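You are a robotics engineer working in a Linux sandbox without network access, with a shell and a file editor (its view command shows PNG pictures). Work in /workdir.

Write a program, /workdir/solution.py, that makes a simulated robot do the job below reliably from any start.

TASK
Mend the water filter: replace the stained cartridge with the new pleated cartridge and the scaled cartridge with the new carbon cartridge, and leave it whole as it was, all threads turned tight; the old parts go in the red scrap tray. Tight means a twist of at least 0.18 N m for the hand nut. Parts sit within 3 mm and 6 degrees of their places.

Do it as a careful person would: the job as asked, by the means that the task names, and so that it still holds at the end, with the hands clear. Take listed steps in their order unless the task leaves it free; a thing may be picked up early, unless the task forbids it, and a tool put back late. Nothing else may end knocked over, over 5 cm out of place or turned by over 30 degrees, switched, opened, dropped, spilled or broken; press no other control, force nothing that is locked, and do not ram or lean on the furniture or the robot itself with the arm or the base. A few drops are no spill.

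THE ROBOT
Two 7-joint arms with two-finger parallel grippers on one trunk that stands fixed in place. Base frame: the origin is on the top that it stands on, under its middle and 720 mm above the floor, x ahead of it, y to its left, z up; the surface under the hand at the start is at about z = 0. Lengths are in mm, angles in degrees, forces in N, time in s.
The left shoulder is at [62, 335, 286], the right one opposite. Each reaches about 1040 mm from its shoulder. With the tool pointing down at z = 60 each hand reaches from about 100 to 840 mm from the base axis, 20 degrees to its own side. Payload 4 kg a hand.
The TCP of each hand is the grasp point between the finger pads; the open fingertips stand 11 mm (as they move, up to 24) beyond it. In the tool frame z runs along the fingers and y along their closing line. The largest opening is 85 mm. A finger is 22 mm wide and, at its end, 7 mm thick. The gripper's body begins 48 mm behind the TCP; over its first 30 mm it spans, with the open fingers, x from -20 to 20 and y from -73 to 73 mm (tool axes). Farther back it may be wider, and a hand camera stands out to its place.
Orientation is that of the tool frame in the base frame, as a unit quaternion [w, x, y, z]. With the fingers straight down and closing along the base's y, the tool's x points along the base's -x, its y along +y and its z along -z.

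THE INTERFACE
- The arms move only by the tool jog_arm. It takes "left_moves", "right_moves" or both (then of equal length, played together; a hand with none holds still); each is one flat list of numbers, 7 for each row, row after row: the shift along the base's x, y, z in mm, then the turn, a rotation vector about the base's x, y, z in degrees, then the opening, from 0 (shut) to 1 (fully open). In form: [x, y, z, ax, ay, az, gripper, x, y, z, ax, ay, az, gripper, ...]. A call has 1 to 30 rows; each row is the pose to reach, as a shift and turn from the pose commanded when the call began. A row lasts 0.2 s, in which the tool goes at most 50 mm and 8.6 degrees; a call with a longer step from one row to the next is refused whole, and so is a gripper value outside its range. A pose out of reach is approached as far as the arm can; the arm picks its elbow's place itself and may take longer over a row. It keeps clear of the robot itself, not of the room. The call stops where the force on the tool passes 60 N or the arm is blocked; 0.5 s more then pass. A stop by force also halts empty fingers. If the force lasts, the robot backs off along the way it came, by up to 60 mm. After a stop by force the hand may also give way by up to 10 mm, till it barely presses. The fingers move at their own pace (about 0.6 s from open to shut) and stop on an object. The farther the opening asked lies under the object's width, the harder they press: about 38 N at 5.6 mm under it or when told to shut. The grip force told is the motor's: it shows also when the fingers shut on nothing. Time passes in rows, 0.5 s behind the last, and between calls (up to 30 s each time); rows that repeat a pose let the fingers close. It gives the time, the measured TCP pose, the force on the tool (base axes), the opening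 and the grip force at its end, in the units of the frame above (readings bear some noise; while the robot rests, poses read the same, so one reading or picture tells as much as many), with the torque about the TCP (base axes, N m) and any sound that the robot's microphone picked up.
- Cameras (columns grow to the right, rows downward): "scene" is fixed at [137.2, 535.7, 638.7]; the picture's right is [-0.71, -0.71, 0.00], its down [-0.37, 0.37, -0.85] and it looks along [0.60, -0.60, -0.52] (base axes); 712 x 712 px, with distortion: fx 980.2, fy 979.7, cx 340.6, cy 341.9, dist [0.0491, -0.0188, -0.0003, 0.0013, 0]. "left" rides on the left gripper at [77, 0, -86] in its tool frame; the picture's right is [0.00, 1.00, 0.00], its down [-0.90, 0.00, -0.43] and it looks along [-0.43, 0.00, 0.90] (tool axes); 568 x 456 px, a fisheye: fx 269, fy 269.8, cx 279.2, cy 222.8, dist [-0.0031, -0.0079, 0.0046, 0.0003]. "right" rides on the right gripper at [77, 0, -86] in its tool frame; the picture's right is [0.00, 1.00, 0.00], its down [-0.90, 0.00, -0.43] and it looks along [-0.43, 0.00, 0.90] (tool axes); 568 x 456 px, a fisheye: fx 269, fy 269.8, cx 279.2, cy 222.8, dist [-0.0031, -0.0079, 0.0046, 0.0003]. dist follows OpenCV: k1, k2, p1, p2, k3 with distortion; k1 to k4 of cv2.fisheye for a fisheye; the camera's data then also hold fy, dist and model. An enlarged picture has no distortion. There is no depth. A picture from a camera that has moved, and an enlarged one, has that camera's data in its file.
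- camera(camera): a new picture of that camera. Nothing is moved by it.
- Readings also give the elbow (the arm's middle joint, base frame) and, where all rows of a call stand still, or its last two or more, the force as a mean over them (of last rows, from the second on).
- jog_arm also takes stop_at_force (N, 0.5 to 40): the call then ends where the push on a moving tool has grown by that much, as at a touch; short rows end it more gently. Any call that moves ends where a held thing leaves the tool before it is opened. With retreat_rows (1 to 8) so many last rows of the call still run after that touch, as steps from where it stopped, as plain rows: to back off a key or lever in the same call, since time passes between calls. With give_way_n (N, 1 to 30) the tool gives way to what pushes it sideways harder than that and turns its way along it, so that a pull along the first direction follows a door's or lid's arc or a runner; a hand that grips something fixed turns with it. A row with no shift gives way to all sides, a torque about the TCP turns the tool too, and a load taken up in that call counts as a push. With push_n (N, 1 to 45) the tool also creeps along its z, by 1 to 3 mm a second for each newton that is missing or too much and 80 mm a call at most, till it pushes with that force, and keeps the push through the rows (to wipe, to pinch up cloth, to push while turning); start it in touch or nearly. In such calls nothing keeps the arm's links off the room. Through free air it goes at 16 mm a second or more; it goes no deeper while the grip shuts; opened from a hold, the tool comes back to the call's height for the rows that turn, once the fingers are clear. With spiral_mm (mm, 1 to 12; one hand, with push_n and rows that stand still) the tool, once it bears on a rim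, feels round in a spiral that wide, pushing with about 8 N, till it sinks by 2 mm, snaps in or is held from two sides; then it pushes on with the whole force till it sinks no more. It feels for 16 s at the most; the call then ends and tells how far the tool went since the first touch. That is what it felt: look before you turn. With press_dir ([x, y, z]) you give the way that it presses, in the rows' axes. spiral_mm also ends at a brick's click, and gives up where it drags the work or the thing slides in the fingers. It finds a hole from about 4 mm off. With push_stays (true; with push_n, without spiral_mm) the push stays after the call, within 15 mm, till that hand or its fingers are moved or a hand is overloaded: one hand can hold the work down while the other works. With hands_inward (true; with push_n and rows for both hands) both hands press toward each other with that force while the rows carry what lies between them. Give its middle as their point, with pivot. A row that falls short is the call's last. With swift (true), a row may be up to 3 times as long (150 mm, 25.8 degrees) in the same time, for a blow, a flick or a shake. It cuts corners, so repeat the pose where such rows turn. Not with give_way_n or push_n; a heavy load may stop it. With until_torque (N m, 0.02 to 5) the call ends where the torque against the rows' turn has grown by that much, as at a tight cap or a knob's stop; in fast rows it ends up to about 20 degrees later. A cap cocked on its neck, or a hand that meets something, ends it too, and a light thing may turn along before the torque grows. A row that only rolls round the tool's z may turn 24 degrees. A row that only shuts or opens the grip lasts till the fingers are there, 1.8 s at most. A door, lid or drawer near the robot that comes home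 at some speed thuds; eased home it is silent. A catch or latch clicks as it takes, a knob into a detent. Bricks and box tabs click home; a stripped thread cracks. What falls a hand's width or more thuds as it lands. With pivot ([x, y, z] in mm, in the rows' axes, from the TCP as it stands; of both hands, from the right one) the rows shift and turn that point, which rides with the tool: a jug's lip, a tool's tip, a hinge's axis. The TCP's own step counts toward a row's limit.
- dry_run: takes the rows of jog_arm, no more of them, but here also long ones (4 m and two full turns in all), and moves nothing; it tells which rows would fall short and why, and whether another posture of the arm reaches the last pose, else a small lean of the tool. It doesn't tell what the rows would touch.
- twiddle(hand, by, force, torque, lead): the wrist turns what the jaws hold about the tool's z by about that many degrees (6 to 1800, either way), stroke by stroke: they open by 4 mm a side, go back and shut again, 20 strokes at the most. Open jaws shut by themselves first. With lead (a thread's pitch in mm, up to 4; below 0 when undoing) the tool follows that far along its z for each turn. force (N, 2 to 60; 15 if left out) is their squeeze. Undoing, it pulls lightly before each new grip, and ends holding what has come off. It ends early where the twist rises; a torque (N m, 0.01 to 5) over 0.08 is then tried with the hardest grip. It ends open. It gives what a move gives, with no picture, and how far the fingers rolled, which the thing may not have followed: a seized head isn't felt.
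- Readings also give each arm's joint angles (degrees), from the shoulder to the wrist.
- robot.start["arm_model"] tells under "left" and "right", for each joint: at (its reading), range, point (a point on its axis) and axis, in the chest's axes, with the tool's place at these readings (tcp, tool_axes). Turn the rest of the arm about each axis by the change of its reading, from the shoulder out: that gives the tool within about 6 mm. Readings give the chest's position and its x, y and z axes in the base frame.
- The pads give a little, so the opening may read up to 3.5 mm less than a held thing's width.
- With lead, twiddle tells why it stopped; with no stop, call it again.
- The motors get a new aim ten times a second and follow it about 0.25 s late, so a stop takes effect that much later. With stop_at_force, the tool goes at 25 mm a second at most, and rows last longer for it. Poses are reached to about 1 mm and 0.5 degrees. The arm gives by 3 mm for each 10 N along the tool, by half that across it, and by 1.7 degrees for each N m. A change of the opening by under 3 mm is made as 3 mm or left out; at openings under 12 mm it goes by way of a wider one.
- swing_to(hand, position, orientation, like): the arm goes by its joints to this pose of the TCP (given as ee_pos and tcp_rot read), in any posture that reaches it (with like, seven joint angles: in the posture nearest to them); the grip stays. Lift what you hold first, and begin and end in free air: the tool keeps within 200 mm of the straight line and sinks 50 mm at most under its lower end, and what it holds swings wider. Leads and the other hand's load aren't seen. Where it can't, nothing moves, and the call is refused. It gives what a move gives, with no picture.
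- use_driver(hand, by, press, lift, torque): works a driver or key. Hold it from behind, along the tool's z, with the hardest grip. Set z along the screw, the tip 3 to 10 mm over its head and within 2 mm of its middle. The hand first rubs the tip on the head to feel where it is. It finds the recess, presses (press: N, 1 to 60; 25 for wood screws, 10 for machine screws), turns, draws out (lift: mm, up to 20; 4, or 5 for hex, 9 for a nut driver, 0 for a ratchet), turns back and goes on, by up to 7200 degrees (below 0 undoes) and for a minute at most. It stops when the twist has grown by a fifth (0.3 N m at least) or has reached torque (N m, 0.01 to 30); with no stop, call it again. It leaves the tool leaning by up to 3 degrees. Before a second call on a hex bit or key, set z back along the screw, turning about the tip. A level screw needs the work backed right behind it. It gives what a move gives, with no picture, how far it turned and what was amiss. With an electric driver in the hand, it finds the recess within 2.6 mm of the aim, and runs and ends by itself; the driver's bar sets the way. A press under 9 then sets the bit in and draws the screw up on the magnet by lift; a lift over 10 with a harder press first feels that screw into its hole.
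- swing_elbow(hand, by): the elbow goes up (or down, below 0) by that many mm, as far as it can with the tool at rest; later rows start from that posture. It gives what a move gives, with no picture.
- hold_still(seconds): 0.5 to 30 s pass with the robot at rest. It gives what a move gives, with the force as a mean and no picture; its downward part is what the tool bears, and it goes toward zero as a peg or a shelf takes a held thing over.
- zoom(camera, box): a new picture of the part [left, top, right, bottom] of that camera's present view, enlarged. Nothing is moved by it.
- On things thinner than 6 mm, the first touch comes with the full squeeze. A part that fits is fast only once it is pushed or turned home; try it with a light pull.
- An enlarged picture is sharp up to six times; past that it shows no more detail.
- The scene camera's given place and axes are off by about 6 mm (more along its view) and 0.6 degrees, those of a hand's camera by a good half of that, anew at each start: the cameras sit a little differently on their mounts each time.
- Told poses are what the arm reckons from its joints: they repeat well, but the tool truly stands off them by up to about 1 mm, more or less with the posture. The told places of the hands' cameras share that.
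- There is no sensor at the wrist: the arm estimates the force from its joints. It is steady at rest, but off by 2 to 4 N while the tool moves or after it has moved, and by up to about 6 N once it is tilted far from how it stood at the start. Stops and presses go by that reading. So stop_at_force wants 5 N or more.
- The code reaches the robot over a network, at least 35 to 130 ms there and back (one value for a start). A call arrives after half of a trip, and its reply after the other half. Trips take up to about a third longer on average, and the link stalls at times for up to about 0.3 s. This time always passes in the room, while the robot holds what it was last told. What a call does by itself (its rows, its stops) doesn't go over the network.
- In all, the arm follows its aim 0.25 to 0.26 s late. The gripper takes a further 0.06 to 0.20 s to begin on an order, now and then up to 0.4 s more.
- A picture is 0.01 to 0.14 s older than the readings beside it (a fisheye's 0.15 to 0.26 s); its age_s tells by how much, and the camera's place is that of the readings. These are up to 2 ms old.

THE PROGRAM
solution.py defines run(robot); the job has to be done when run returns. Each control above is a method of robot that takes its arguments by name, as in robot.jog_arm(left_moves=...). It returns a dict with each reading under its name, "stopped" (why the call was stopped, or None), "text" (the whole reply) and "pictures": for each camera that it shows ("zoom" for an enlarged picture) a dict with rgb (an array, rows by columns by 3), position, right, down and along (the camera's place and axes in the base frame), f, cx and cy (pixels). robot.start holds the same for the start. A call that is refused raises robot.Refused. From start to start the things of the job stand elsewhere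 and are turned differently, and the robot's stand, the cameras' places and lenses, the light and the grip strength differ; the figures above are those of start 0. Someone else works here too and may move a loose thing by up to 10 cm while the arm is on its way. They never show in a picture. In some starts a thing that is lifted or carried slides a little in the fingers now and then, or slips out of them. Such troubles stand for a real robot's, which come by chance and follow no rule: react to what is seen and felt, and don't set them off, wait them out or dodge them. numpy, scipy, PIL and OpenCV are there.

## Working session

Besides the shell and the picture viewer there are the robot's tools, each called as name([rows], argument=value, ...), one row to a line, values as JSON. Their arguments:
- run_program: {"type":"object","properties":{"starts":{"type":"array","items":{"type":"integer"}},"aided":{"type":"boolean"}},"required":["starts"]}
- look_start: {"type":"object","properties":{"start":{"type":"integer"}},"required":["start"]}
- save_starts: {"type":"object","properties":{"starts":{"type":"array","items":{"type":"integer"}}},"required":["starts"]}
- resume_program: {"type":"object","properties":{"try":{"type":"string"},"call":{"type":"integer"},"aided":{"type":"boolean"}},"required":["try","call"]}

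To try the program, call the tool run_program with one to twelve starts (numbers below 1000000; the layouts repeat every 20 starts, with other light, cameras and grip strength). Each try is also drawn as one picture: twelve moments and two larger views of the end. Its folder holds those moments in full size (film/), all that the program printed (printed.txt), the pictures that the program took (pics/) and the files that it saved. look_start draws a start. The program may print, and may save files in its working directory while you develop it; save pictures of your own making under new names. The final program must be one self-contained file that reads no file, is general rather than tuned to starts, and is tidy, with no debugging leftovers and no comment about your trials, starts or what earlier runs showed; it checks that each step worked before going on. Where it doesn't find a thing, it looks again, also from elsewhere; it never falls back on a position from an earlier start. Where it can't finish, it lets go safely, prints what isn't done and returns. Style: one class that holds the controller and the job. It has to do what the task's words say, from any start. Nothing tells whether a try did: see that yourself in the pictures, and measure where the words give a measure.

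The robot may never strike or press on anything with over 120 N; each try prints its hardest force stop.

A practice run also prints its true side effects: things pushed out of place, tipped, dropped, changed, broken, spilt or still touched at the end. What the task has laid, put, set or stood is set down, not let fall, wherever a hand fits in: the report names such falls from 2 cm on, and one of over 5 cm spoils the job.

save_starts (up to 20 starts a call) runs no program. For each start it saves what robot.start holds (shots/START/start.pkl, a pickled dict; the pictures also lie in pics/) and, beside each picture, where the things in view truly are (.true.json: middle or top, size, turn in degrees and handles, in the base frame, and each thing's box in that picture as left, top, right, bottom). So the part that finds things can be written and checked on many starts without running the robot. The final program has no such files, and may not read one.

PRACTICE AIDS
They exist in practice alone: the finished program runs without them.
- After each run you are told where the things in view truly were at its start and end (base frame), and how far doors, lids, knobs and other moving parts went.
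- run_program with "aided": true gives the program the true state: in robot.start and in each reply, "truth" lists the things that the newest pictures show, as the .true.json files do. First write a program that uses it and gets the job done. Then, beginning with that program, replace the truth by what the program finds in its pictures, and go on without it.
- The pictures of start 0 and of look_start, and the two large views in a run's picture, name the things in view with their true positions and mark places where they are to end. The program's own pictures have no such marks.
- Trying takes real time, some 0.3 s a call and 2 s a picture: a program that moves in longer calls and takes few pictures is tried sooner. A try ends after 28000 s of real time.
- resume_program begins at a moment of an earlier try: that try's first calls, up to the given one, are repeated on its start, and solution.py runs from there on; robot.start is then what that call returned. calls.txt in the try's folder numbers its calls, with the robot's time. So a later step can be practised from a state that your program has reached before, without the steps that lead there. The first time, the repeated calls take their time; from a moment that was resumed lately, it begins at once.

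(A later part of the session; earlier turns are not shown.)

```bash
cd /workdir && sed -n 420,800p dev/main.py
```

```text
        centre = np.array([*hold.point[:2], BOARD_TOP + (part.radius if axis[2] > -0.9 else part.height / 2)])
        was = part.xy, part.base, part.fallen
        part.xy, part.base, part.fallen = centre[:2], BOARD_TOP, Record(centre=centre, axis=axis)
        onward = self.turning_holds(part)
        part.xy, part.base, part.fallen = was
        return any(hold.cost < 3 for hold in onward)

    def plan(self, part, starts, goal):
        """The cheapest pair of holds between which the part can be carried to its goal."""
        if goal == "rod":
            spots, level = [(self.rod, 0.0)], part.seat
        elif goal == "tray":
            spots, level = self.tray_spots(part), TRAY_FLOOR
        else:
            spots, level = self.parking(part), BOARD_TOP
        ends = [hold for end in {hold.end for hold in starts} for xy, cost in spots
                for hold in self.holds(part, goal, xy, level, end, cost)]
        pairs = [(a.cost + b.cost + np.abs(a.angles - b.angles).max() / 150, a, b)
                 for a in starts for b in ends if a.branch == b.branch and a.end == b.end]
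        for _, a, b in sorted(pairs, key=lambda pair: pair[0]):
            poses = np.linspace([*a.point[:2], a.head, a.tilt], [*b.point[:2], b.head, b.tilt], 9)
            way = [self.joints(np.array([x, y, CARRY + part.grip]), head, tilt, a.branch)
                   for x, y, head, tilt in poses]
            if max(strain for _, strain in way[2:]) < 6 and np.abs(
                    np.diff([angles for angles, _ in way], axis=0)).max() < 45 and self.leads_on(part, b):
                return a, b
        raise RuntimeError(f"there is no clear way to bring the {part.name} to the {goal}")

    # ------------------------------------------------------------------ seeing

    def camera_on_hand(self, picture):
        point, axes = self.pose()
        return Record(position=(picture["position"] - point) @ axes,
                      axes=np.array([picture[k] for k in ("right", "down", "along")]) @ axes)

    def project(self, picture, points, lens=None):
        """Pixels at which points of the base frame show, and the slopes of their rays."""
        lens = self.lens if lens is None else lens
        axes = np.array([picture[k] for k in ("right", "down", "along")])
        local = (np.asarray(points, float) - picture["position"]) @ axes.T - lens[:3]
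        local = local @ Rotation.from_rotvec(lens[3:], degrees=True).as_matrix()
        slope = local[..., :2] / np.maximum(local[..., 2:], 1e-3)
        bent = slope
        if picture.get("model") == "fisheye":
            size = np.maximum(np.linalg.norm(slope, axis=-1, keepdims=True), 1e-9)
            angle = np.arctan(size)
            bent = slope / size * angle * np.polyval([*picture["dist"][::-1], 1], angle ** 2)
        return bent * [picture["f"], picture.get("fy", picture["f"])] + [picture["cx"], picture["cy"]], slope

    def shoot(self, points=None):
        """A picture of the whole view or, enlarged, of the given points."""
        if points is None:
            picture = dict(self.call("camera", camera="left")["pictures"]["left"])
        else:
            point, axes = self.pose()
            right, down, along = self.mount.axes @ axes.T
            view = dict(self.camera, position=point + axes @ self.mount.position,
                        right=right, down=down, along=along)
            pixels = self.project(view, np.reshape(points, (-1, 3)))[0]
            size = np.array(self.camera["rgb"].shape[1::-1])
            half = np.clip(np.ptp(pixels, axis=0).max() / 2, 40, size[1] / 2 - 1)
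            middle = np.clip((pixels.min(axis=0) + pixels.max(axis=0)) / 2, half, size - half - 1)
            box = [int(v) for v in (*(middle - half), *(middle + half))]
            picture = dict(self.call("zoom", camera="left", box=box)["pictures"]["zoom"])
        red, green, blue = np.moveaxis(np.log(picture["rgb"].astype(np.float32) + 6), 2, 0)
        picture["tones"] = np.dstack([red - green, blue - green, (red + green + blue) / 3])
        return picture

    def sample(self, picture, points, blur=0.0):
        """Colours at a grid of points, and which of the points the picture shows."""
        pixels, slope = self.project(picture, points)
        tones = cv2.GaussianBlur(picture["tones"], (0, 0), blur) if blur > 0.4 else picture["tones"]
        shown = np.all((pixels > 1) & (pixels < np.array(tones.shape[1::-1]) - 2), axis=-1)
        if picture.get("model") == "fisheye":
            shown &= (np.linalg.norm(slope, axis=-1) < 1.5) & (slope[..., 1] < 0.12)
        pixels = np.clip(pixels, -5, 5000).astype(np.float32)
        return cv2.remap(tones, pixels, None, cv2.INTER_LINEAR, borderMode=cv2.BORDER_REPLICATE), shown

    def flatten(self, picture, centre, height, half, step):
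        """What the picture shows on a level plane, as a map."""
        axis = step * np.arange(-int(half / step), int(half / step) + 1)
        x, y = np.meshgrid(centre[0] + axis, centre[1] + axis)
        shrink = step * picture["f"] / max(picture["position"][2] - height, 20)
        tones, shown = self.sample(picture, np.dstack([x, y, np.full_like(x, height)]), 0.5 * shrink)
        return Record(x=x, y=y, step=step, tones=tones, shown=shown)

    def likeness(self, tones, colour):
        """How much each cell looks like a colour, from 0 to 1."""
        colour = np.array(colour)
        spread = 0.09 + 0.22 * np.hypot(*colour[:2])
        apart = (tones - self.board_colour - colour) / [spread, spread, 0.7]
        return np.exp(-0.5 * np.sum(apart ** 2, axis=-1)).astype(np.float32)

    @staticmethod
    def edges(plan):
        """For each cell, how clear an edge is there (up to 1) with twice its normal's angle."""
        smooth = cv2.GaussianBlur(plan.tones, (0, 0), 1.0)
        dy, dx = np.gradient(smooth, axis=(0, 1))
        xx, yy, xy = (np.sum(a * b, axis=2) * plan.shown for a, b in ((dx, dx), (dy, dy), (dx, dy)))
        energy = xx + yy + 4 * np.median((xx + yy)[plan.shown]) + 1e-9
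        return ((xx - yy + 2j * xy) / energy).astype(np.complex64)

    def ring_score(self, plan, radii):
        """For each cell, the share of the circles round it that runs along an edge."""
        edges, score = self.edges(plan), 0
        for radius in radii:
            kernel, angle = band(plan.step, radius - plan.step, radius + plan.step)
            score += cv2.filter2D(edges.real.copy(), -1, kernel * np.cos(2 * angle))
            score += cv2.filter2D(edges.imag.copy(), -1, kernel * np.sin(2 * angle))
        return score / len(radii)

    def disc_score(self, plan, radius, colour):
        """For each cell, how well a disc of a colour round it stands out."""
        alike = self.likeness(plan.tones, colour) * plan.shown
        inside = cv2.filter2D(alike, -1, band(plan.step, 0.55 * radius, 0.9 * radius)[0])
        return inside - cv2.filter2D(alike, -1, band(plan.step, 1.1 * radius, 1.45 * radius)[0])

    def trace(self, picture, centre, rings, lobes=0):
        """Fits concentric level circles (radius, height) to the edges near them."""
        angles = np.linspace(0, 2 * np.pi, 120, endpoint=False)
        shape = [np.ones_like(angles)] + [f(lobes * angles) for f in (np.cos, np.sin) if lobes]
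        design = np.hstack([np.tile(np.c_[np.cos(angles), np.sin(angles)], (len(rings), 1)),
                            np.kron(np.eye(len(rings)), np.transpose(shape))])
        width = 0.35 + 0.06 * rings[0][0] + 0.2 * lobes
        offsets = np.linspace(-width, width, 41)
        centre = np.array(centre, float)
        for _ in range(2):
            edges = []
            for radius, height in rings:
                tones, shown = self.sample(picture, circles(centre, radius + offsets, height, angles), 1.0)
                change = np.linalg.norm(np.gradient(cv2.blur(tones, (3, 3)), axis=1), axis=2)
                best = np.argmax(change * np.exp(-0.7 * (offsets / width) ** 2), axis=1)
                edges.append(np.where(shown.all(axis=1), offsets[best], 10 * width))
            edges, fit = np.concatenate(edges), np.zeros(design.shape[1])
            for scale in width * np.array([1.5, 1.0, 0.7, 0.5, 0.35, 0.25, 0.25]):
                weight = np.maximum(0, 1 - ((edges - design @ fit) / scale) ** 2)
                fit = np.linalg.lstsq(design * weight[:, None], edges * weight, rcond=None)[0]
            centre += fit[:2]
        return Record(xy=centre, radius=rings[0][0] + fit[2], support=np.mean(weight > 0.3))

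    def measure(self, picture, guess, reach, rings, colour=None, lobes=0):
        """Finds concentric circles within reach of a guess; None where they do not show."""
        radius, height = rings[0]
        step = max(radius / (12 if lobes else 36), 0.7 * (picture["position"][2] - height) / picture["f"])
        plan = self.flatten(picture, guess, height, reach + 1.5 * radius, step)
        if not plan.shown.any():
            return None
        score = self.ring_score(plan, [ring[0] for ring in rings])
        if colour:
            score = (score + self.disc_score(plan, radius, colour)) / 2
        score[np.hypot(plan.x - guess[0], plan.y - guess[1]) > reach] = -1
        best = np.unravel_index(np.argmax(score), score.shape)
        found = self.trace(picture, (plan.x[best], plan.y[best]), rings, lobes)
        found.score = score[best]
        return found if found.score > 0.25 and found.support > 0.35 else None

    def measure_top(self, picture, part, xy, base, reach):
        knurled = part.colour is BLACK
        rings = [(part.radius - 0.7 * knurled, base + part.height - 0.7)]
        return self.measure(picture, xy, reach, rings, part.colour, 8 * knurled)

    def sight_part(self, part, xy, base, reach):
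        """Takes an enlarged picture of a standing part's top and measures it."""
        picture = self.shoot(circles(xy, [reach + 1.2 * part.radius], base + part.height, AROUND))
        return self.measure_top(picture, part, xy, base, reach)

    def sight_rod(self, reach=12):
        """Measures where the rod stands: first by the rim of the foot, then by its own tip."""
        picture = self.shoot([circles(self.rod, [FOOT_RIM[0] + reach], FOOT_RIM[1], AROUND),
                              circles(self.rod, [4 + reach], ROD_TIP, AROUND)])
        rim = self.measure(picture, self.rod, reach, [FOOT_RIM])
        tip = rim and self.measure(picture, rim.xy, 3.5, TIP_RINGS)
        if not tip:
            raise LookupError("the rod is not where it was")
        self.rod = tip.xy
        return picture, rim, tip

    def on_board(self, x, y):
        corners = self.outline
        sides = [(x - a[0]) * (b[1] - a[1]) - (y - a[1]) * (b[0] - a[0]) > 0
                 for a, b in zip(corners, np.roll(corners, 1, axis=0))]
        return np.all(sides, axis=0) | ~np.any(sides, axis=0)

    def search(self, picture, centre, half, radius, height, colour, spared=None):
        """The best match for a round top that belongs to none of the other parts."""
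        plan = self.flatten(picture, centre, height, half, 1.0 if half < 200 else 2.0)
        score = self.ring_score(plan, [radius])
        if colour:
            score = (score + self.disc_score(plan, radius, colour)) / 2
        score -= 0.15 * ~self.on_board(plan.x, plan.y)
        eye = np.array(picture["position"])
        for other in self.parts.values() if spared else ():
            if other is not spared and other.place in ("rod", "board", "tray"):
                xy = self.rod if other.place == "rod" else other.xy
                x, y = eye[:2] + (xy - eye[:2]) * (eye[2] - height) / (eye[2] - other.base - other.height)
                score[np.hypot(plan.x - x, plan.y - y) < 15] = 0
        cell = np.unravel_index(np.argmax(score), score.shape)
        return Record(score=score[cell], xy=np.array([plan.x[cell], plan.y[cell]]))

    def search_board(self, pictures, *top, spared=None):
        """Where a round top (radius, height, colour) shows best on or near the board, or None."""
        middle, half = self.outline.mean(axis=0), np.ptp(self.outline, axis=0).max() / 2 + 120
        best = max((self.search(picture, middle, half, *top, spared) for picture in pictures),
                   key=lambda found: found.score)
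        return best.xy if best.score > 0.35 else None

    def find_tray(self, picture):
        """The tray's middle and long axis from its red outline, or None."""
        middle, half = self.outline.mean(axis=0), np.ptp(self.outline, axis=0).max() / 2 + 120
        plan = self.flatten(picture, middle, TRAY_RIM, half, 1.5)
        red = (plan.tones[..., 0] - self.board_colour[0] > 0.55) & plan.shown
        red &= plan.tones[..., 0] - plan.tones[..., 1] - self.board_colour[0] + self.board_colour[1] > 0.55
        count, labels, stats, _ = cv2.connectedComponentsWithStats(red.astype(np.uint8))
        if count < 2:
            return None
        blob = labels == 1 + np.argmax(stats[1:, cv2.CC_STAT_AREA])
        centre, size, angle = cv2.minAreaRect(np.c_[plan.x[blob], plan.y[blob]].astype(np.float32))
        if size[0] < size[1]:
            size, angle = size[::-1], angle + 90
        excess = np.array(size) / 2 - TRAY_HALF
        if np.any(excess < -4) or np.any(excess > 12):
            return None
        axes = np.array([unit(angle), unit(angle + 90)])
        away = axes @ (centre - np.array(picture["position"][:2]))
        shift = np.sign(away) * excess * (np.abs(away) > TRAY_HALF)      # the near wall shows too
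        return Record(xy=centre + shift @ axes, angle=angle, distance=np.linalg.norm(away))

    def map_board(self, pictures):
        """Learns the board's colour, its outline and where it is bare."""
        plans = [self.flatten(picture, (520, 0), BOARD_TOP, 520, 3.0) for picture in pictures]
        tones = np.vstack([plan.tones[plan.shown] for plan in plans])
        blueness = tones[:, 1] - tones[:, 0] - 0.5 * tones[:, 2]
        self.board_colour = np.median(tones[blueness > np.percentile(blueness, 80)], axis=0)
        bare = np.any([(np.linalg.norm((plan.tones - self.board_colour) / [1, 1, 5], axis=2) < 0.13)
                       & plan.shown for plan in plans], axis=0)
        bare = cv2.morphologyEx(bare.astype(np.uint8), cv2.MORPH_CLOSE, np.ones((3, 3)))
        bare = cv2.morphologyEx(bare, cv2.MORPH_OPEN, np.ones((7, 7)))
        _, labels, stats, _ = cv2.connectedComponentsWithStats(bare)
        bare = labels == 1 + np.argmax(stats[1:, cv2.CC_STAT_AREA])
        x, y = plans[0].x, plans[0].y
        self.outline = cv2.boxPoints(cv2.minAreaRect(np.c_[x[bare], y[bare]].astype(np.float32)))
        self.room = Record(x=x, y=y, free=3.0 * cv2.distanceTransform(bare.astype(np.uint8), cv2.DIST_L2, 5))
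        self.map_walls(pictures)

    def map_walls(self, pictures):
        """Planes (inward normal, offset) to keep within: far out where the table beside the board is
        bare, close and sloping along a side that has something like the leaflet on it."""
        walls = []
        for a, b in zip(self.outline, np.roll(self.outline, 1, axis=0)):
            out = (a + b) / 2 - self.outline.mean(axis=0)
            out /= np.linalg.norm(out)
            strip = np.linspace(a, b, 120)[:, None] + np.linspace(20, 110, 25)[:, None] * out
            busy = []
            for picture in pictures:
                tones, shown = self.sample(picture, np.dstack([strip, np.zeros(strip.shape[:2])]))
                busy += list((np.abs(tones[..., 2] - cv2.blur(tones[..., 2], (5, 5))) > 0.08)[shown])
            for away, slope in ((15, 57), (190, 90)) if np.mean(busy) > 0.05 else ((400, 90),):
                up, inward = unit(slope)
                walls.append([*(-inward * out), up, inward * (a @ out + away)])
        self.walls = np.array(walls)

    def survey(self):
        """Pictures of the table from several high places, other ones each time."""
        shift = 40 * unit(137 * self.surveys) if self.surveys else np.zeros(2)
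        self.surveys += 1
        pictures = []
        for point, tilt in SURVEY:
            point = np.array(point) + [*shift, 0]
            self.swing(point, bearing(point), tilt, 1)
            pictures.append(self.shoot())
        return pictures

    def overlook(self, xy, half=FIELD, aside=0.0):
        """An enlarged picture of a place from high above it, or from about so far aside;
        None where the arm cannot look."""
        views, obstacles = [], self.obstacles(None)
        for head in bearing(xy) + np.arange(-90, 91, 30):
            for tilt in range(-30, 50, 10):
                axes = frame(head, tilt)
                offset, ray = axes @ self.mount.position, axes @ self.mount.axes.T @ [0, -0.36, 1]
                eye = ray * (300 + offset[2]) / ray[2]
                point = [*xy, 0] + eye - offset
                cost = self.joints(point, head, tilt, 1)[1] + np.sum((eye[:2] - aside) ** 2) / 120 ** 2
                if cost < 10 and self.clearance(*self.hand(point, head, tilt, FULL_OPENING), obstacles) > 0:
                    views.append((cost, point, head, tilt))
        if not views:
            return None
        self.swing(*min(views, key=lambda view: view[0])[1:], 1)
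        return self.shoot(circles(xy, [half], BOARD_TOP, AROUND))

    def scan(self, xy):
        """Pictures from over a place and then from all round it, each with its middle."""
        for centre in [xy] + [xy + 1.3 * FIELD * unit(angle) for angle in range(0, 360, 45)]:
            picture = self.overlook(centre)
            if picture:
                self.tray = self.find_tray(picture) or self.tray
                yield picture, centre

    def locate_filter(self):
        for picture, centre in self.scan(self.rod):
            found = self.search(picture, centre, FIELD, *FOOT_RIM, WHITE)
            if found.score > 0.4:
                self.rod = found.xy
                return
        raise LookupError("the filter is not to be seen")

    def edge_view(self, picture, centre, half, part):
        """A picture's edges by direction, as they show on a level plane, less those of the other parts."""
        plan = self.flatten(picture, centre, BOARD_TOP + part.radius, half, 1.0)
        view = Record(eye=np.array(picture["position"]), level=BOARD_TOP + part.radius,
                      corner=np.array([plan.x[0, 0], plan.y[0, 0]]))
        kept = np.ones(plan.x.shape, np.uint8)
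        for other in self.parts.values():
            if other is not part and other.place != "lost" and not other.fallen:
                xy = self.rod if other.place == "rod" else other.xy
                ends = [circles(xy, [other.radius + 4], other.base + z, AROUND) for z in (0, other.height)]
                cv2.fillConvexPoly(kept, cv2.convexHull(self.cells(view, np.vstack(ends)).astype(np.int32)), 0)
        corners = np.array([[1, 1], [1, -1], [-1, -1], [-1, 1]])
        for inset, height in ((0, TRAY_RIM), (4, TRAY_RIM), (6, TRAY_FLOOR), (2, BOARD_TOP)):
            rim = np.array([[*self.in_tray(corner * (TRAY_HALF - inset)), height] for corner in corners])
            cv2.polylines(kept, [self.cells(view, rim).astype(np.int32)], True, 0, 10)
        edges = self.edges(plan) * kept
        sharp = [np.maximum((edges * np.exp(-2j * angle)).real, 0).astype(np.float32) ** 3
                 for angle in np.pi * (np.arange(12) / 12 + 0.5)]
        view.edges = {slack: np.array([cv2.GaussianBlur(cv2.dilate(layer, np.ones((slack, slack))), (0, 0), slack / 5 + 0.4)
                                       for layer in sharp]) for slack in (1, 5)}
        return view

    @staticmethod
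    def cells(view, points):
        """Where points show on the plane of an edge view."""
        rays = points - view.eye
        return view.eye[:2] - view.corner + rays[..., :2] * (view.level - view.eye[2]) / rays[..., 2:]

    def match(self, view, part, centres, axes, slack, end=0):
        """For each pose of a part, the share of its outline that runs along edges, or else of the
        ring that would mark one of its ends (1 or -1)."""
        sight = view.eye - centres
        along = np.sum(sight * axes, axis=1, keepdims=True)
        toward = sight - along * axes
        apart = np.linalg.norm(toward, axis=1, keepdims=True) + 1e-6
        toward, limit = toward / apart, np.minimum(part.radius / apart, 1)
        share, zero = np.linspace(-1, 1, 17), np.zeros_like(limit)
        angles = np.stack([np.pi * share + zero] * 2 + [side * np.arccos(limit) + 0 * share for side in (-1, 1)], axis=1)
        half = (part.height - part.boss) / 2 + part.boss * abs(end)
        levels = half * np.array([0 * share - 1, 0 * share + 1, share, share])
        radial = (np.cos(angles)[..., None] * toward[:, None, None]
                  + np.sin(angles)[..., None] * np.cross(axes, toward)[:, None, None])
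        points = centres[:, None, None] + levels[..., None] * axes[:, None, None]
        cells = self.cells(view, points + (part.mark if end else part.radius) * radial)
        steps, middles = np.diff(cells, axis=2), (cells[:, :, 1:] + cells[:, :, :-1]) / 2
        weight = np.linalg.norm(steps, axis=-1)
        weight[:, 2:] *= (limit < 1)[..., None]
        if end:
            weight *= (np.arange(4) == (end > 0))[:, None]
        elif part.colour:
            facing = (along * [-1, 1] > half)[..., None]
            weight[:, :2] *= facing | (np.cos(np.pi * (share[1:] + share[:-1]) / 2) > limit)[:, None]
        layers = view.edges[slack]
        layer = np.rint(np.arctan2(steps[..., 1], steps[..., 0]) / np.pi * 12).astype(int) % 12
        column, row = np.moveaxis(np.clip(np.rint(middles).astype(int), 0, layers.shape[1] - 1), -1, 0)
        return np.sum(layers[layer, row, column] * weight, axis=(1, 2)) / np.sum(weight, axis=(1, 2))

    def refine(self, views, part, centre, axis):
        """The pose near a guess at which a part's outline best fits the views."""
        scatter = np.random.default_rng(0)
        for spread in (4, 4, 3, 3, 2, 2, 1, 1, 0.5):
            centres = centre + spread * scatter.normal(size=(400, 3))
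            axes = axis + spread * scatter.normal(size=(400, 3)) / max(part.radius, part.height / 2)
            axes /= np.linalg.norm(axes, axis=1, keepdims=True)
            scores = np.mean([self.match(view, part, centres, axes, 5 if spread > 2 else 1) for view in views], axis=0)
            best = np.argsort(-scores)[:10]
            centre, axis = centres[best].mean(axis=0), axes[best].mean(axis=0)
        return Record(centre=centre, axis=axis / np.linalg.norm(axis), score=scores[best].mean())

    def guess_pose(self, picture, centre, part):
        """The best fit to one picture of a part that lies or stands about."""
        view = self.edge_view(picture, centre, FIELD + part.height, part)
        steps = np.arange(-FIELD, FIELD + 1, 4)
        spots = centre + np.dstack(np.meshgrid(steps, steps)).reshape(-1, 2)
        level = BOARD_TOP * self.on_board(*spots.T)
```

```bash
cd /workdir && sed -n 800,1145p dev/main.py
```

```text
        level = BOARD_TOP * self.on_board(*spots.T)
        poses = [(np.c_[spots, level + part.radius], [*unit(angle), 0]) for angle in np.arange(0, 180, 7.5)]
        if not part.colour:
            poses.append((np.c_[spots, level + part.height / 2], UP))
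            poses.append((np.array([[*self.rod, z + part.height / 2] for z in np.arange(part.seat, ROD_TIP, 4)]), UP))
        guesses = []
        for centres, axis in poses:
            scores = self.match(view, part, centres, np.tile(axis, (len(centres), 1)), 5)
            scores *= self.wall_distance(centres) > 10
            guesses.append((scores.max(), centres[np.argmax(scores)], np.array(axis)))
        guesses.sort(key=lambda guess: -guess[0])
        return max((self.refine([view], part, *guess[1:]) for guess in guesses[:6]), key=lambda fit: fit.score)

    def find_fallen(self, picture, centre, part, expected):
        """A part's pose in any attitude, borne out by views from two more sides, or None."""
        guess = self.guess_pose(picture, centre, part)
        if guess.score < 0.3:
            return None
        xy, half = guess.centre[:2], 50 + part.height / 2
        way = guess.axis[:2] if abs(guess.axis[2]) < 0.9 else unit(bearing(xy) + 90)
        pictures = [picture] + [self.overlook(xy, half + 20, side * 170 * way / np.linalg.norm(way)) for side in (-1, 1)]
        views = [self.edge_view(each, xy, 2 * half, part) for each in pictures if each]
        found = self.refine(views, part, guess.centre, guess.axis)
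        if found.score < 0.3:
            return None
        agreement = found.axis @ expected
        found.axis *= np.sign(agreement) if abs(agreement) > 0.8 else self.top_end(views, part, found)
        found.centre -= part.boss / 2 * found.axis
        return found

    def top_end(self, views, part, pose):
        """Which way along its axis (1 or -1) a part has its top, going by the ring on one end."""
        if not part.mark:
            return 1 if pose.axis[2] > 0 else -1
        rings = []
        for end in (1, -1):
            seen = [self.match(view, part, pose.centre[None], pose.axis[None], 1, end)[0] for view in views
                    if not part.colour or end * pose.axis @ (view.eye - pose.centre) > 60]
            rings.append(np.mean(seen) if seen else 0.3)
        self.rings = rings
        return 1 if (rings[0] > rings[1]) != (part.boss > 0) else -1

    def find_standing(self, picture, centre, part):
        """The pose of a coloured part that stands on either end, or None."""
        found = self.search(picture, centre, FIELD, part.radius, BOARD_TOP + part.height, part.colour, part)
        base = self.footing(found.xy)[1]
        found = self.measure_top(picture, part, found.xy, base, 10)
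        if not found or found.score < 0.5:
            return None
        boss = part.boss and self.measure(picture, found.xy, 3, [(part.mark, base + part.height)])
        return Record(centre=np.array([*found.xy, base + part.height / 2]), axis=-UP if boss else UP)

    def locate(self, part, expected=0 * UP):
        """Finds a part that may be on the rod, or standing or lying anywhere near its last place."""
        part.place, part.fallen = "lost", None
        over_rod = part.colour and np.linalg.norm(part.xy - self.rod) < 40
        for picture, centre in self.scan(part.xy):
            found = over_rod and self.measure_top(picture, part, self.rod, self.rest(part), 5)
            if found and found.score > 0.5:
                part.place, part.base = "rod", self.rest(part)
                return
            found = part.colour and self.find_standing(picture, centre, part) or self.find_fallen(picture, centre, part, expected)
            if found:
                part.xy, part.fallen = found.centre[:2], None if found.axis[2] > 0.99 else found
                part.place, part.base = self.footing(part.xy)
                if not part.fallen and np.linalg.norm(part.xy - self.rod) < 12:
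                    part.place, part.base = "rod", max(found.centre[2] - part.height / 2, part.seat)
                return
        raise RuntimeError(f"the {part.name} is not to be found")

    def calibrate(self):
        """Works out how the camera sits on the hand from views of the rod from all round."""
        sightings = []
        for turn, back, height in ((0, 70, 260), (-100, 70, 215), (100, 70, 215), (0, 70, 215), (0, 0, 215)):
            head = bearing(self.rod) + turn
            self.move([*(self.rod - back * unit(head)), height], head, 0)
            picture, rim, tip = self.sight_rod()
            for found, level, doubt in ((tip, ROD_TIP, 0.2), (rim, FOOT_RIM[1], 0.4 if back else 2.0)):
                scale = (picture["position"][2] - level) / picture["f"] / doubt
                sightings.append((picture, level, self.project(picture, [*found.xy, level])[0], scale))

        def misfit(values):
            seen = [(self.project(picture, [*values[6:], level], values[:6])[0] - pixel) * scale
                    for picture, level, pixel, scale in sightings]
            return np.concatenate([*seen, values[:3] / 3, values[3:6] / 0.4])

        fit = least_squares(misfit, [*self.lens, *self.rod], loss="soft_l1")
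        self.lens, self.rod = fit.x[:6], fit.x[6:]

    # ---------------------------------------------------------------- handling

    @staticmethod
    def rest(part):
        """How high a part comes to rest when it is put on the rod."""
        return THREAD_START if part.colour is BLACK else part.seat

    def reach(self, xy, height):
        if self.lower(xy, height):
            self.shunned.append(self.hold)
            raise LookupError("the hand met something on its way down")

    def approach(self, part, goal):
        """Looks at a part closely and brings the open fingers down round it."""
        if part.place == "rod":
            part.xy = self.rod
        starts = (self.turning_holds(part) if part.fallen
                  else self.holds(part, part.place, part.xy, part.base, Grip(part.tilt, part.grip, 2 * part.radius, False)))
        hold = self.hold = self.plan(part, starts, goal)[0]
        self.rise(SWING)
        self.open_round()
        self.swing([*hold.look[:2], SWING], hold.head, hold.tilt, hold.branch)
        self.reach(hold.look[:2], hold.look[2])
        if part.place == "rod":
            hold.point[:2] = self.sight_rod()[2].xy
        elif part.fallen:
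            part.place = "lost"      # to be looked for again unless it is gripped
        else:
            found = self.sight_part(part, part.xy, part.base, 15)
            if not found:
                part.place = "lost"
                raise LookupError(f"the {part.name} is not where it was")
            hold.point[:2] = found.xy
        self.settle(np.array([*hold.point[:2], hold.look[2] - 10]), hold.head, hold.tilt)
        self.reach(hold.point[:2], hold.point[2])
        self.settle(hold.point, hold.head, hold.tilt)

    def pick(self, part, goal):
        self.approach(part, goal)
        if part.place == "rod" and part.colour is BLACK:
            self.unscrew(part)
        self.close_on(part)
        step = 12 if part.place == "rod" else 25
        self.held, part.place, part.fallen = part, "hand", None
        self.rise(CARRY + part.grip, step)

    def put(self, part, goal):
        self.rise(CARRY + part.grip, 12)
        point, head, tilt = self.stance()
        start = Record(point=point, head=head, tilt=tilt, end=self.hold.end, cost=0.0,
                       branch=np.sign(self.now["left_joint angles"][5]))
        start.angles = self.joints(point, head, tilt, start.branch)[0]
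        hold = self.hold = self.plan(part, [start], goal)[1]
        if goal == "rod":
            self.thread_on(part, hold)
        else:
            self.set_down(part, hold)
        self.held, part.place, part.xy = None, "lost", self.pose()[0][:2]
        self.open_round(10 if goal == "tray" else PLAY)
        self.rise(hold.look[2], 15)
        if goal == "rod":
            self.move(hold.look, hold.head, hold.tilt)
            if np.linalg.norm(self.sight_rod()[2].xy - part.xy) > 10:
                raise LookupError(f"the {part.name} has missed the rod")
            self.press_home(part, self.rest(part))
        else:
            self.locate(part, frame(hold.head, hold.tilt) @ hold.end.axis if hold.end.axis else UP)

    def press_home(self, part, level):
        """Presses on a part with the fingertips, one on each side of the rod, and feels how high it sits."""
        point, head, tilt = self.stance()
        over = part.height + FINGERTIP @ unit(tilt)
        self.settle(np.array([*self.rod, point[2]]), head, tilt)
        self.set_fingers(24)
        touched = self.lower(self.rod, level + over + 14) or self.lower(self.rod, level + over - 10, step=2.5)
        base = self.felt = self.pose()[0][2] - over
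        self.rise(point[2], 15)
        self.open_round()
        part.place, part.base = "rod" if touched else "lost", level
        if abs(base - level) > 2.5:
            part.base = max(base, part.seat)
            raise LookupError(f"the {part.name} sits {base - level:.0f} mm off its seat")

    def set_down(self, part, hold):
        xy, level = hold.point[:2], hold.point[2]
        self.move([*xy, CARRY + part.grip], hold.head, hold.tilt, step=25)
        if not self.lower(xy, level + 10):
            self.lower(xy, level - 12, step=2)
        if self.pose()[0][2] > level + 14:
            self.shunned.append(hold)
            raise LookupError(f"something is in the way of the {part.name}")

    def thread_on(self, part, hold):
        """Brings the held part over the rod and slides it down to its seat."""
        height = CARRY + part.grip
        aside = 48 if "cartridge" in part.name else 72
        self.move([*(self.rod - aside * unit(hold.head)), height], hold.head, hold.tilt, step=25)
        xy, point = self.sight_rod()[2].xy, self.pose()[0]
        found = "cartridge" in part.name and self.sight_part(part, point[:2], point[2] - part.grip, 8)
        if found and found.support > 0.65:
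            xy = xy + point[:2] - found.xy
        self.settle(np.array([*xy, height]), hold.head, hold.tilt)
        level = part.grip + self.rest(part)
        for attempt in range(3):
            if attempt:
                self.call("jog_arm", left_moves=[0.0] * 7, push_n=10, spiral_mm=4, press_dir=[0, 0, -1])
                xy = self.pose()[0][:2]
            self.lower(xy, level - 6, step=2.5)
            if self.pose()[0][2] < level + 10:      # it may have slid that far in the fingers
                return
        raise LookupError(f"the {part.name} does not go home on the rod")

    def half_turn(self, nut, way, **options):
        """Spins the nut down (way 1) or up (way -1) its thread. Tells why that stopped, if it did."""
        self.settle(np.array([*self.rod, nut.base + nut.grip]), bearing(self.rod) + 85 * way, 0)
        reply = self.call("twiddle", hand="left", by=180 * way, lead=PITCH * way, **options)
        nut.base = np.clip(nut.base - way * PITCH / 2, nut.seat, THREAD_START)
        return reply["stopped"] or ""

    def wrench(self, nut, start, angle):
        """Turns the nut anticlockwise from a heading while pressing the filter down, so that it
        cannot turn along. Gives the twist that the nut bore at the end."""
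        level = nut.base + nut.grip + 1
        self.settle(np.array([*self.rod, level]), bearing(self.rod) + start, 0)
        self.close_on(nut)
        count = int(abs(angle) / 4) + 1
        rows = [float(v) for i in range(1, count + 1) for v in (0, 0, 0, 0, 0, angle * i / count, 0)]
        strained = self.call("jog_arm", left_moves=rows, push_n=12)["left_moment"][2]
        self.open_round()
        twist = strained - self.now["left_moment"][2]
        self.rise(level + 12)
        return twist

    def unscrew(self, nut):
        if nut.base < THREAD_START:
            self.wrench(nut, 0, 60)
        for _ in range(20):
            stop = self.half_turn(nut, -1)
            if "come off" in stop:
                return
            if "hold nothing" in stop:
                break
        raise LookupError("the hand nut does not come off")

    def fasten(self):
        """Runs the nut down its thread and turns it on, each stroke from where the last one ended,
        till the twist has been felt three times."""
        nut = self.parts["hand nut"]
        self.approach(nut, "rod")
        for _ in range(18):
            if self.half_turn(nut, 1, torque=0.2):
                break
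        felt = 0
        for start in range(75, -75, -15):
            felt += self.wrench(nut, start, -15) > TIGHT
            if felt == 3:
                self.rise(ROD_TIP + 45)
                return self.press_home(nut, nut.seat)
        raise LookupError("the hand nut is not getting tight")

    # ----------------------------------------------------------------- the job

    def take_stock(self):
        """Puts the idle arm out of the way and finds the board and all that is on it."""
        self.swing_joints("right", [557, -197, 892], frame(15, 80), [15, 0, 0, 40, 0, 60, 0])
        pictures = self.survey()
        self.map_board(pictures)
        rod = self.search_board(pictures, *FOOT_RIM, WHITE)
        trays = [tray for tray in map(self.find_tray, pictures) if tray]
        if rod is None or not trays:
            raise LookupError("the filter or the tray is not to be seen")
        self.rod, self.tray = rod, min(trays, key=lambda tray: tray.distance)
        for part in self.parts.values():
            if part.place == "lost":
                xy = self.search_board(pictures, part.radius, BOARD_TOP + part.height, part.colour, spared=part)
                part.xy = self.outline.mean(axis=0) if xy is None else xy
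                if xy is None:
                    self.locate(part)
                else:
                    part.place, part.base = self.footing(xy)

    def tell_apart(self):
        """Sees which of the old cartridges is the upper one; the new ones take the same seats."""
        picture, _ = next(self.scan(self.rod))
        scaled, stained = self.parts["scaled cartridge"], self.parts["stained cartridge"]
        tones = self.sample(picture, circles(self.rod, [11, 14, 17], scaled.seat + scaled.height, AROUND))[0]
        if np.median(self.likeness(tones, stained.colour)) > np.median(self.likeness(tones, scaled.colour)):
            scaled.base, stained.base = stained.base, scaled.base
        for old, new in ((stained, "new pleated cartridge"), (scaled, "new carbon cartridge")):
            old.seat = self.parts[new].seat = old.base

    def arrived(self, part, goal):
        if goal == "board":
            return part.place == goal and not part.fallen and np.linalg.norm(part.xy - self.rod) > 100
        return part.place == goal

    def carry(self, part, goal):
        self.pick(part, goal)
        self.put(part, goal)

    def bring(self, part, goal):
        """Takes a part from wherever it is to the board, the tray or the rod. One that has fallen,
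        or sits badly on the rod, is first stood on the board to be gripped afresh."""
        if part.place == goal == "rod":
            self.carry(part, "board")
        for _ in range(7):
            if self.arrived(part, goal):
                return
            self.carry(part, "board" if part.fallen else goal)
        raise LookupError(f"the {part.name} does not stay where it is put")

    def recover(self):
        """Empties the hand and finds again what may have been moved or dropped."""
        if self.held:
            self.put(self.held, "board")
        if self.now["left_opening"] < 45:
            self.set_fingers(55)
        self.rise(SWING)
        if self.rod is not None:
            self.locate_filter()
            for part in self.parts.values():
                if part.place == "lost":
                    self.locate(part)

    def persist(self, step, *arguments):
        for attempt in range(TRIES):
            try:
                if attempt:
                    self.recover()
                return step(*arguments)
            except LookupError as mishap:
                trouble = mishap
                print(f"Trying again: {mishap}.")
        raise RuntimeError(trouble)

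    def mend(self):
        cover = [self.parts[name] for name in ("hand nut", "sealing collar", "filter bowl")]
        old = [self.parts[name] for name in ("scaled cartridge", "stained cartridge")]
        new = [self.parts[name] for name in ("new pleated cartridge", "new carbon cartridge")]
        self.persist(self.take_stock)
        self.persist(self.calibrate)
        for part in cover:
            self.persist(self.bring, part, "board")
        self.persist(self.tell_apart)
        for part in sorted(old, key=lambda part: -part.seat):
            self.persist(self.bring, part, "tray")
        for part in sorted(new, key=lambda part: part.seat) + cover[::-1]:
            self.persist(self.bring, part, "rod")
        self.persist(self.fasten)

    def run(self):
        self.mend()
        self.rise(SWING)


def run(robot):
    FilterJob(robot).run()
```

```bash
cd /workdir && cat dev/wrap.py && cat dev/drop.py && cat dev/offline.py && cat dev/ed.py && cat dev/build.sh dev/lg.sh && ls runs | tail -50
```

```text
# ---- development wrapper
import pickle, time, traceback
np.set_printoptions(precision=2, suppress=True, linewidth=200)
class Dev(FilterJob):
    def __init__(s, robot):
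        s.n = 0; s.log = []; s.T = {}; s.t0 = time.time(); s.out = open('log.txt', 'w'); s.rel = None; s.npic = 0; s.twists = []; s.presses = []; s.felt = 0; s.tilt0 = 0; s.task = None
        s.rng = np.random.default_rng(int(abs(robot.start['left_ee_pos'][0] * 1000 + robot.start['pictures']['left']['f'] * 10)))
        super().__init__(robot); s.note(robot.start)
    def say(s, *a):
        print(s.n, *a, file=s.out, flush=True)
    def note(s, r):
        for t in r.get('truth', []) or []:
            if 'centre' in t: s.T[t['name']] = dict(t, n=s.n)
    def tr(s, name):
        t = s.T.get(name)
        return '' if not t else 'T%s z%s tilt%s yaw%s%s' % (t['centre'][:2], t['foot_top_z'], t['tilt'], t['yaw'], '' if t['n'] == s.n else ' (old)')
    def call(s, control, **a):
        s.n += 1; held = s.held; before = s.now.get('text')
        try: return super().call(control, **a)
        finally:
            r = l = s.now; s.note(r)
            if 'leant' in r['text'] or 'press of' in r['text']: print('LEANT', s.n, control)
            if 'heard' in r['text']: print('HEARD', s.n, r['text'].split('heard')[1][:20].split('\n')[0], held and held.name, s.pose()[0].round(), held and s.tr(held.name))
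            if control not in ('zoom', 'camera'):
                p, h, t = s.stance()
                extra = ' | '.join(x[:160] for x in r['text'].split('\n') if not x.startswith(('right', 'chest', 'left_', 'left j', 'clock', 'stopped', 'truth')))
                s.say('  ', control, {k: v for k, v in a.items() if k not in ('left_moves', 'right_moves', 'hand', 'position', 'orientation', 'like')} or '', 't%.0f/%.0f' % (l['clock'], time.time() - s.t0), p.round(1), 'h%.0f t%.1f' % (h, t), 'F', l['left_ft_force'], 'Mz', l['left_moment'][2], 'op', l['left_opening'], 'J', np.round(l['left_joint angles']).astype(int), (r['stopped'] or '')[:100], extra[:300], s.tr(held.name) if held else '')
                T = held and s.T.get(held.name)
                if T and T['n'] == s.n and s.held:
                    rel = np.r_[(T['centre'] - p) @ s.pose()[1], T['tilt']]
                    if s.rel is not None and (np.abs(rel - s.rel)[:3].max() > 2.2 or (abs(rel[3] - s.rel[3]) > 2.5 and s.hold.end[0] == s.hold.tilt and abs(t - s.tilt0) < 3)): print('SLIDE', s.n, held.name, p.round(), (rel - s.rel).round(1), (r['stopped'] or '')[:12])
                    s.rel = rel; s.tilt0 = t
                elif not s.held: s.rel = None
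    def shoot(s, points=None):
        p = super().shoot(points); s.npic += 1; p['k'] = s.npic; return p
    def keep(s, kind, picture, **k):
        s.log.append(dict(kind=kind, n=s.n, k=picture['k'], lens=s.lens.copy(), board=s.board_colour, held=s.held and s.held.name, pose=s.pose(), T=dict(s.T), **k))
    def measure(s, picture, guess, reach, rings, colour=None, lobes=0):
        r = super().measure(picture, guess, reach, rings, colour, lobes)
        s.keep('measure', picture, guess=np.array(guess), reach=reach, rings=rings, colour=colour, lobes=lobes, result=r and vars(r))
        s.say('MEASURE', np.round(rings[0], 1), 'guess', np.round(guess, 1), r and 'xy %s r %.2f sup %.2f sc %.2f' % (r.xy, r.radius, r.support, r.score))
        return r
    def search(s, picture, centre, half, radius, *a):
        r = super().search(picture, centre, half, radius, *a); s.say('SEARCH', picture['k'], radius, r.xy, 'sc %.2f' % r.score); return r
    def state(s):
        return {k: getattr(s, k) for k in ('lens', 'board_colour', 'outline', 'rod', 'tray', 'parts', 'walls')}
    def overlook(s, xy, *a):
        p = super().overlook(xy, *a)
        if p: s.keep('overlook', p, centre=np.array(xy), args=a, sought=getattr(s, 'sought', None), state=pickle.loads(pickle.dumps(s.state())))
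        return p
    def guess_pose(s, picture, centre, part):
        r = super().guess_pose(picture, centre, part); s.say('GUESS', picture['k'], part.name, r.centre, r.axis, 'sc %.2f' % r.score, s.tr(part.name)); return r
    def find_fallen(s, picture, centre, part, e):
        r = super().find_fallen(picture, centre, part, e)
        if r: s.say('FALLEN', part.name, r.centre, r.axis, 'sc %.2f' % r.score, s.tr(part.name))
        return r
    def top_end(s, views, part, pose):
        s.rings = None; r = super().top_end(views, part, pose); s.say('TOPEND', part.name, pose.centre, pose.axis * r, 'sc %.2f' % getattr(pose, 'score', 0), len(views), s.rings and np.round(s.rings, 2), s.tr(part.name)); return r
    def press_home(s, part, level):
        try: super().press_home(part, level)
        finally: s.say('PRESSED', part.name, '%.1f' % (s.felt - level), s.tr(part.name)); s.presses.append(round(float(s.felt - level), 1))
    def sight_part(s, part, *a):
        r = super().sight_part(part, *a); s.say('PART', part.name, part.place, 'hand', s.pose()[0].round(1), s.tr(part.name)); return r
    def locate(s, part, *a):
        s.sought = part.name
        try: super().locate(part, *a)
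        finally: s.sought = None
        s.say('LOCATED', part.name, part.place, part.xy, part.base, part.fallen and part.fallen.axis, s.tr(part.name))
    def sight_rod(s, *a, **k):
        r = super().sight_rod(*a, **k); s.say('ROD', s.rod, s.tr('water filter foot')); return r
    def take_stock(s):
        super().take_stock()
        s.say('STOCK board', s.board_colour, s.outline.round().ravel(), 'rod', s.rod, 'tray', s.tray, [(p.xy, s.tr(p.name)) for p in s.parts.values() if p.place == 'board'])
    def calibrate(s):
        super().calibrate(); s.say('LENS', s.lens, s.rod)
    def wrench(s, *a):
        r = super().wrench(*a); s.twists.append(round(r, 2)); s.say('TWIST', r, s.tr('hand nut'), s.tr('water filter foot')); return r
    def thread_on(s, part, hold):
        super().thread_on(part, hold); s.say('SEATED', part.name, '%.1f' % (s.pose()[0][2] - part.grip), s.tr(part.name))
    def persist(s, step, *a):
        s.task = (a[0].name, a[1]) if a else step.__name__
        s.say('=====', s.task); super().persist(step, *a)
        if STOP == s.task: raise RuntimeError('stop')
    def recover(s):
        s.say('RECOVER'); super().recover()
def run(robot):
    job = globals().get('Test', Dev)(robot)
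    try: job.run()
    except Exception as e:
        print('EXC', job.n, repr(e)); job.say(traceback.format_exc())
        try: job.shoot(); job.call('camera', camera='scene'); job.say(job.T)
        except Exception: pass
    pickle.dump(job.log, open('log.pkl', 'wb')); print('calls', job.n, 'clock', job.now['clock'], 'real', int(time.time() - job.t0), 'twists', job.twists, 'presses', job.presses)
class Test(Dev):
    ORDER = ["filter bowl", "new pleated cartridge", "sealing collar", "hand nut", "new carbon cartridge"]
    limit = 170
    def carry(s, *a):
        if s.n > s.limit: raise RuntimeError('too many calls')
        super().carry(*a)
    def drop(s, part):
        s.limit = s.n + 120
        s.pick(part, "board")
        point, head, tilt = s.stance()
        lean = s.rng.uniform(35, 70) * (-1 if tilt > 20 or s.rng.random() < 0.5 else 1)
        try: s.move(point - [0, 0, 40], head, tilt + lean, slack=100)
        except LookupError: pass
        s.held, part.place, part.xy = None, "lost", s.pose()[0][:2]
        s.set_fingers(85); s.call('hold_still', seconds=3)
    def mend(s):
        s.persist(s.take_stock); s.persist(s.calibrate)
        for name in ("hand nut", "sealing collar", "filter bowl"): s.persist(s.bring, s.parts[name], "board")
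        for name in s.ORDER:
            part = s.parts[name]
            try:
                s.say('===== DROP', name); s.drop(part); s.call('camera', camera='scene'); s.npic += 1
                print('DROP', s.n, name, part.xy.round(), s.tr(name))
                s.recover(); print('  found', s.n, part.place, part.xy.round(), part.fallen and part.fallen.axis, s.tr(name))
                s.persist(s.bring, part, "board"); print('  up', s.n, s.tr(name))
            except (RuntimeError, LookupError) as e:
                print('  FAILED', s.n, repr(e))
                if s.held: s.held = None; s.set_fingers(85)
                for p in s.parts.values():
                    if p.place in ('lost', 'hand'): p.place = 'gone'; p.xy = np.array([2000., 0]); p.fallen = None
import sys,json,glob,pickle,time,cv2; sys.path.insert(0,'/workdir/dev')
import numpy as np, main
from main import *
np.set_printoptions(precision=2,suppress=True,linewidth=200)
def truth(s):
    T={}
    for f in glob.glob(f'/workdir/shots/{s%20}/pics/*.true.json'):
        for t in json.load(open(f))['things']:
            if 'centre' in t: T[t['name']]=t
    return T
def job(s):
    d=pickle.load(open(f'/workdir/shots/{s%20}/start.pkl','rb'))
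    return FilterJob(Record(start=d))
def tones(p):
    p=dict(p); r,g,b=np.moveaxis(np.log(p['rgb'].astype(np.float32)+6),2,0); p['tones']=np.dstack([r-g,b-g,(r+g+b)/3]); return p
def load(f):
    p=json.load(open(f[:-4]+'.json')); p['rgb']=cv2.imread(f)[...,::-1].copy(); return tones(p)
def mock(s):
    j=job(s); T=truth(s); j.rod=np.array(T['hand nut']['centre'][:2]); A=j.rod[0]>400
    j.tray=Record(xy=j.rod+([190,0] if A else [0,190]),angle=0 if A else 90)
    for n,p in j.parts.items():
        if p.place=='lost': p.xy=np.array(T[n]['centre'][:2]); p.place='board'; p.base=8.0
    ax=3.0*np.arange(-173,174); x,y=np.meshgrid(520+ax,ax); c=j.rod+([0,-50] if A else [50,0]); h=(350,180) if A else (180,350)
    j.room=Record(x=x,y=y,free=np.maximum(0,np.minimum(h[0]-abs(x-c[0]),h[1]-abs(y-c[1]))))
    j.outline=c+np.array([[1,1],[1,-1],[-1,-1],[-1,1]])*h
    W=[]
    for a,b in zip(j.outline,np.roll(j.outline,1,axis=0)):
        out=(a+b)/2-c; out/=np.linalg.norm(out); busy=out[0]>.5 or out[1]*(-1 if A else 1)>.5
        for away,slope in ((15,57),(190,90)) if busy else ((400,90),):
            up,inw=unit(slope); W.append([*(-inw*out),up,inw*(a@out+away)])
    j.walls=np.array(W)
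    return j
def files(d):
    return sorted((f for f in glob.glob(d+'/pics/*.png') if not f.split('/')[-1].startswith('000')),key=lambda f:int(f.split('/')[-1].split('_')[0]))
def episodes(d):
    """(job, part, [(picture, record)]) for each look and the side views that follow it"""
    s=int(d.split('start')[1]); fs=files(d); out=[]
    for r in pickle.load(open(d+'/log.pkl','rb')):
        if r['kind']!='overlook' or not r.get('sought'): continue
        if not r['args']:
            j=mock(s); vars(j).update(r['state'])
            for p in j.parts.values():
                for k,v in vars(job0.parts[p.name]).items():
                    if k not in ('place','xy','base','fallen','seat'): setattr(p,k,v)
            out.append((j,j.parts[r['sought']],[]))
        r['file']=fs[r['k']-1]; out[-1][2].append(r)
    return out
job0=job(0)
import re
s=open('/workdir/dev/main.py').read()
def rep(a,b,n=1):
    global s
    assert s.count(a)==n,(s.count(a),a); s=s.replace(a,b)
def method(name,new):
    """replace a whole method"""
    global s
    m=re.search(r'^(    @staticmethod\n)?    def %s\(.*?(?=^    def |^    @staticmethod|^    # ---|^def |^\n\ndef )'%name,s,re.S|re.M); assert m,name
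    s=s[:m.start()]+(new.strip('\n')+'\n\n' if new.strip() else '')+s[m.end():]
def save():
    import ast; ast.parse(s); open('/workdir/dev/main.py','w').write(s)
#!/bin/bash
cd /workdir; { cat dev/main.py dev/wrap.py $2; echo "STOP = ${1:-None}"; } > solution.py; python3 -c "import ast;ast.parse(open('solution.py').read())"
#!/bin/bash
# lg.sh RUN FROM TO [width]
awk -v a=$2 -v b=$3 '$1+0>=a && $1+0<=b' /workdir/runs/$1/log.txt | sed "s/stopped in row[^T]*\(T\[\|$\)/STOP \1/; s/{'stop_at_force': 8.0}/g/; s/ t[0-9]*\/[0-9]* / /; s/  */ /g; s/jog_arm/jog/; s/ Mz [-0-9.]*//; s/\.0\([],]\)/\1/g" | cut -c1-${4:-190}
012_start0
013_start0
014_start1
014_start3
015_start0
015_start1
015_start10
015_start12
015_start17
015_start2
015_start3
015_start4
015_start5
015_start6
015_start8
015_start9
016_start0
016_start1
016_start10
016_start12
016_start17
016_start2
016_start3
016_start4
016_start5
016_start6
016_start8
016_start9
017_start4
018_start4
019_start5
020_start23
021_start21
021_start23
021_start25
021_start27
021_start29
021_start30
021_start32
021_start35
021_start36
021_start37
021_start38
021_start6
022_start0
022_start1
022_start3
022_start5
023_start0
023_start5
```

```bash
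cd /workdir && cp dev/main.py dev/main_v3.py && dev/build.sh && tail -3 solution.py
```

```text
        except Exception: pass
    pickle.dump(job.log, open('log.pkl', 'wb')); print('calls', job.n, 'clock', job.now['clock'], 'real', int(time.time() - job.t0), 'twists', job.twists, 'presses', job.presses)
STOP = None
```

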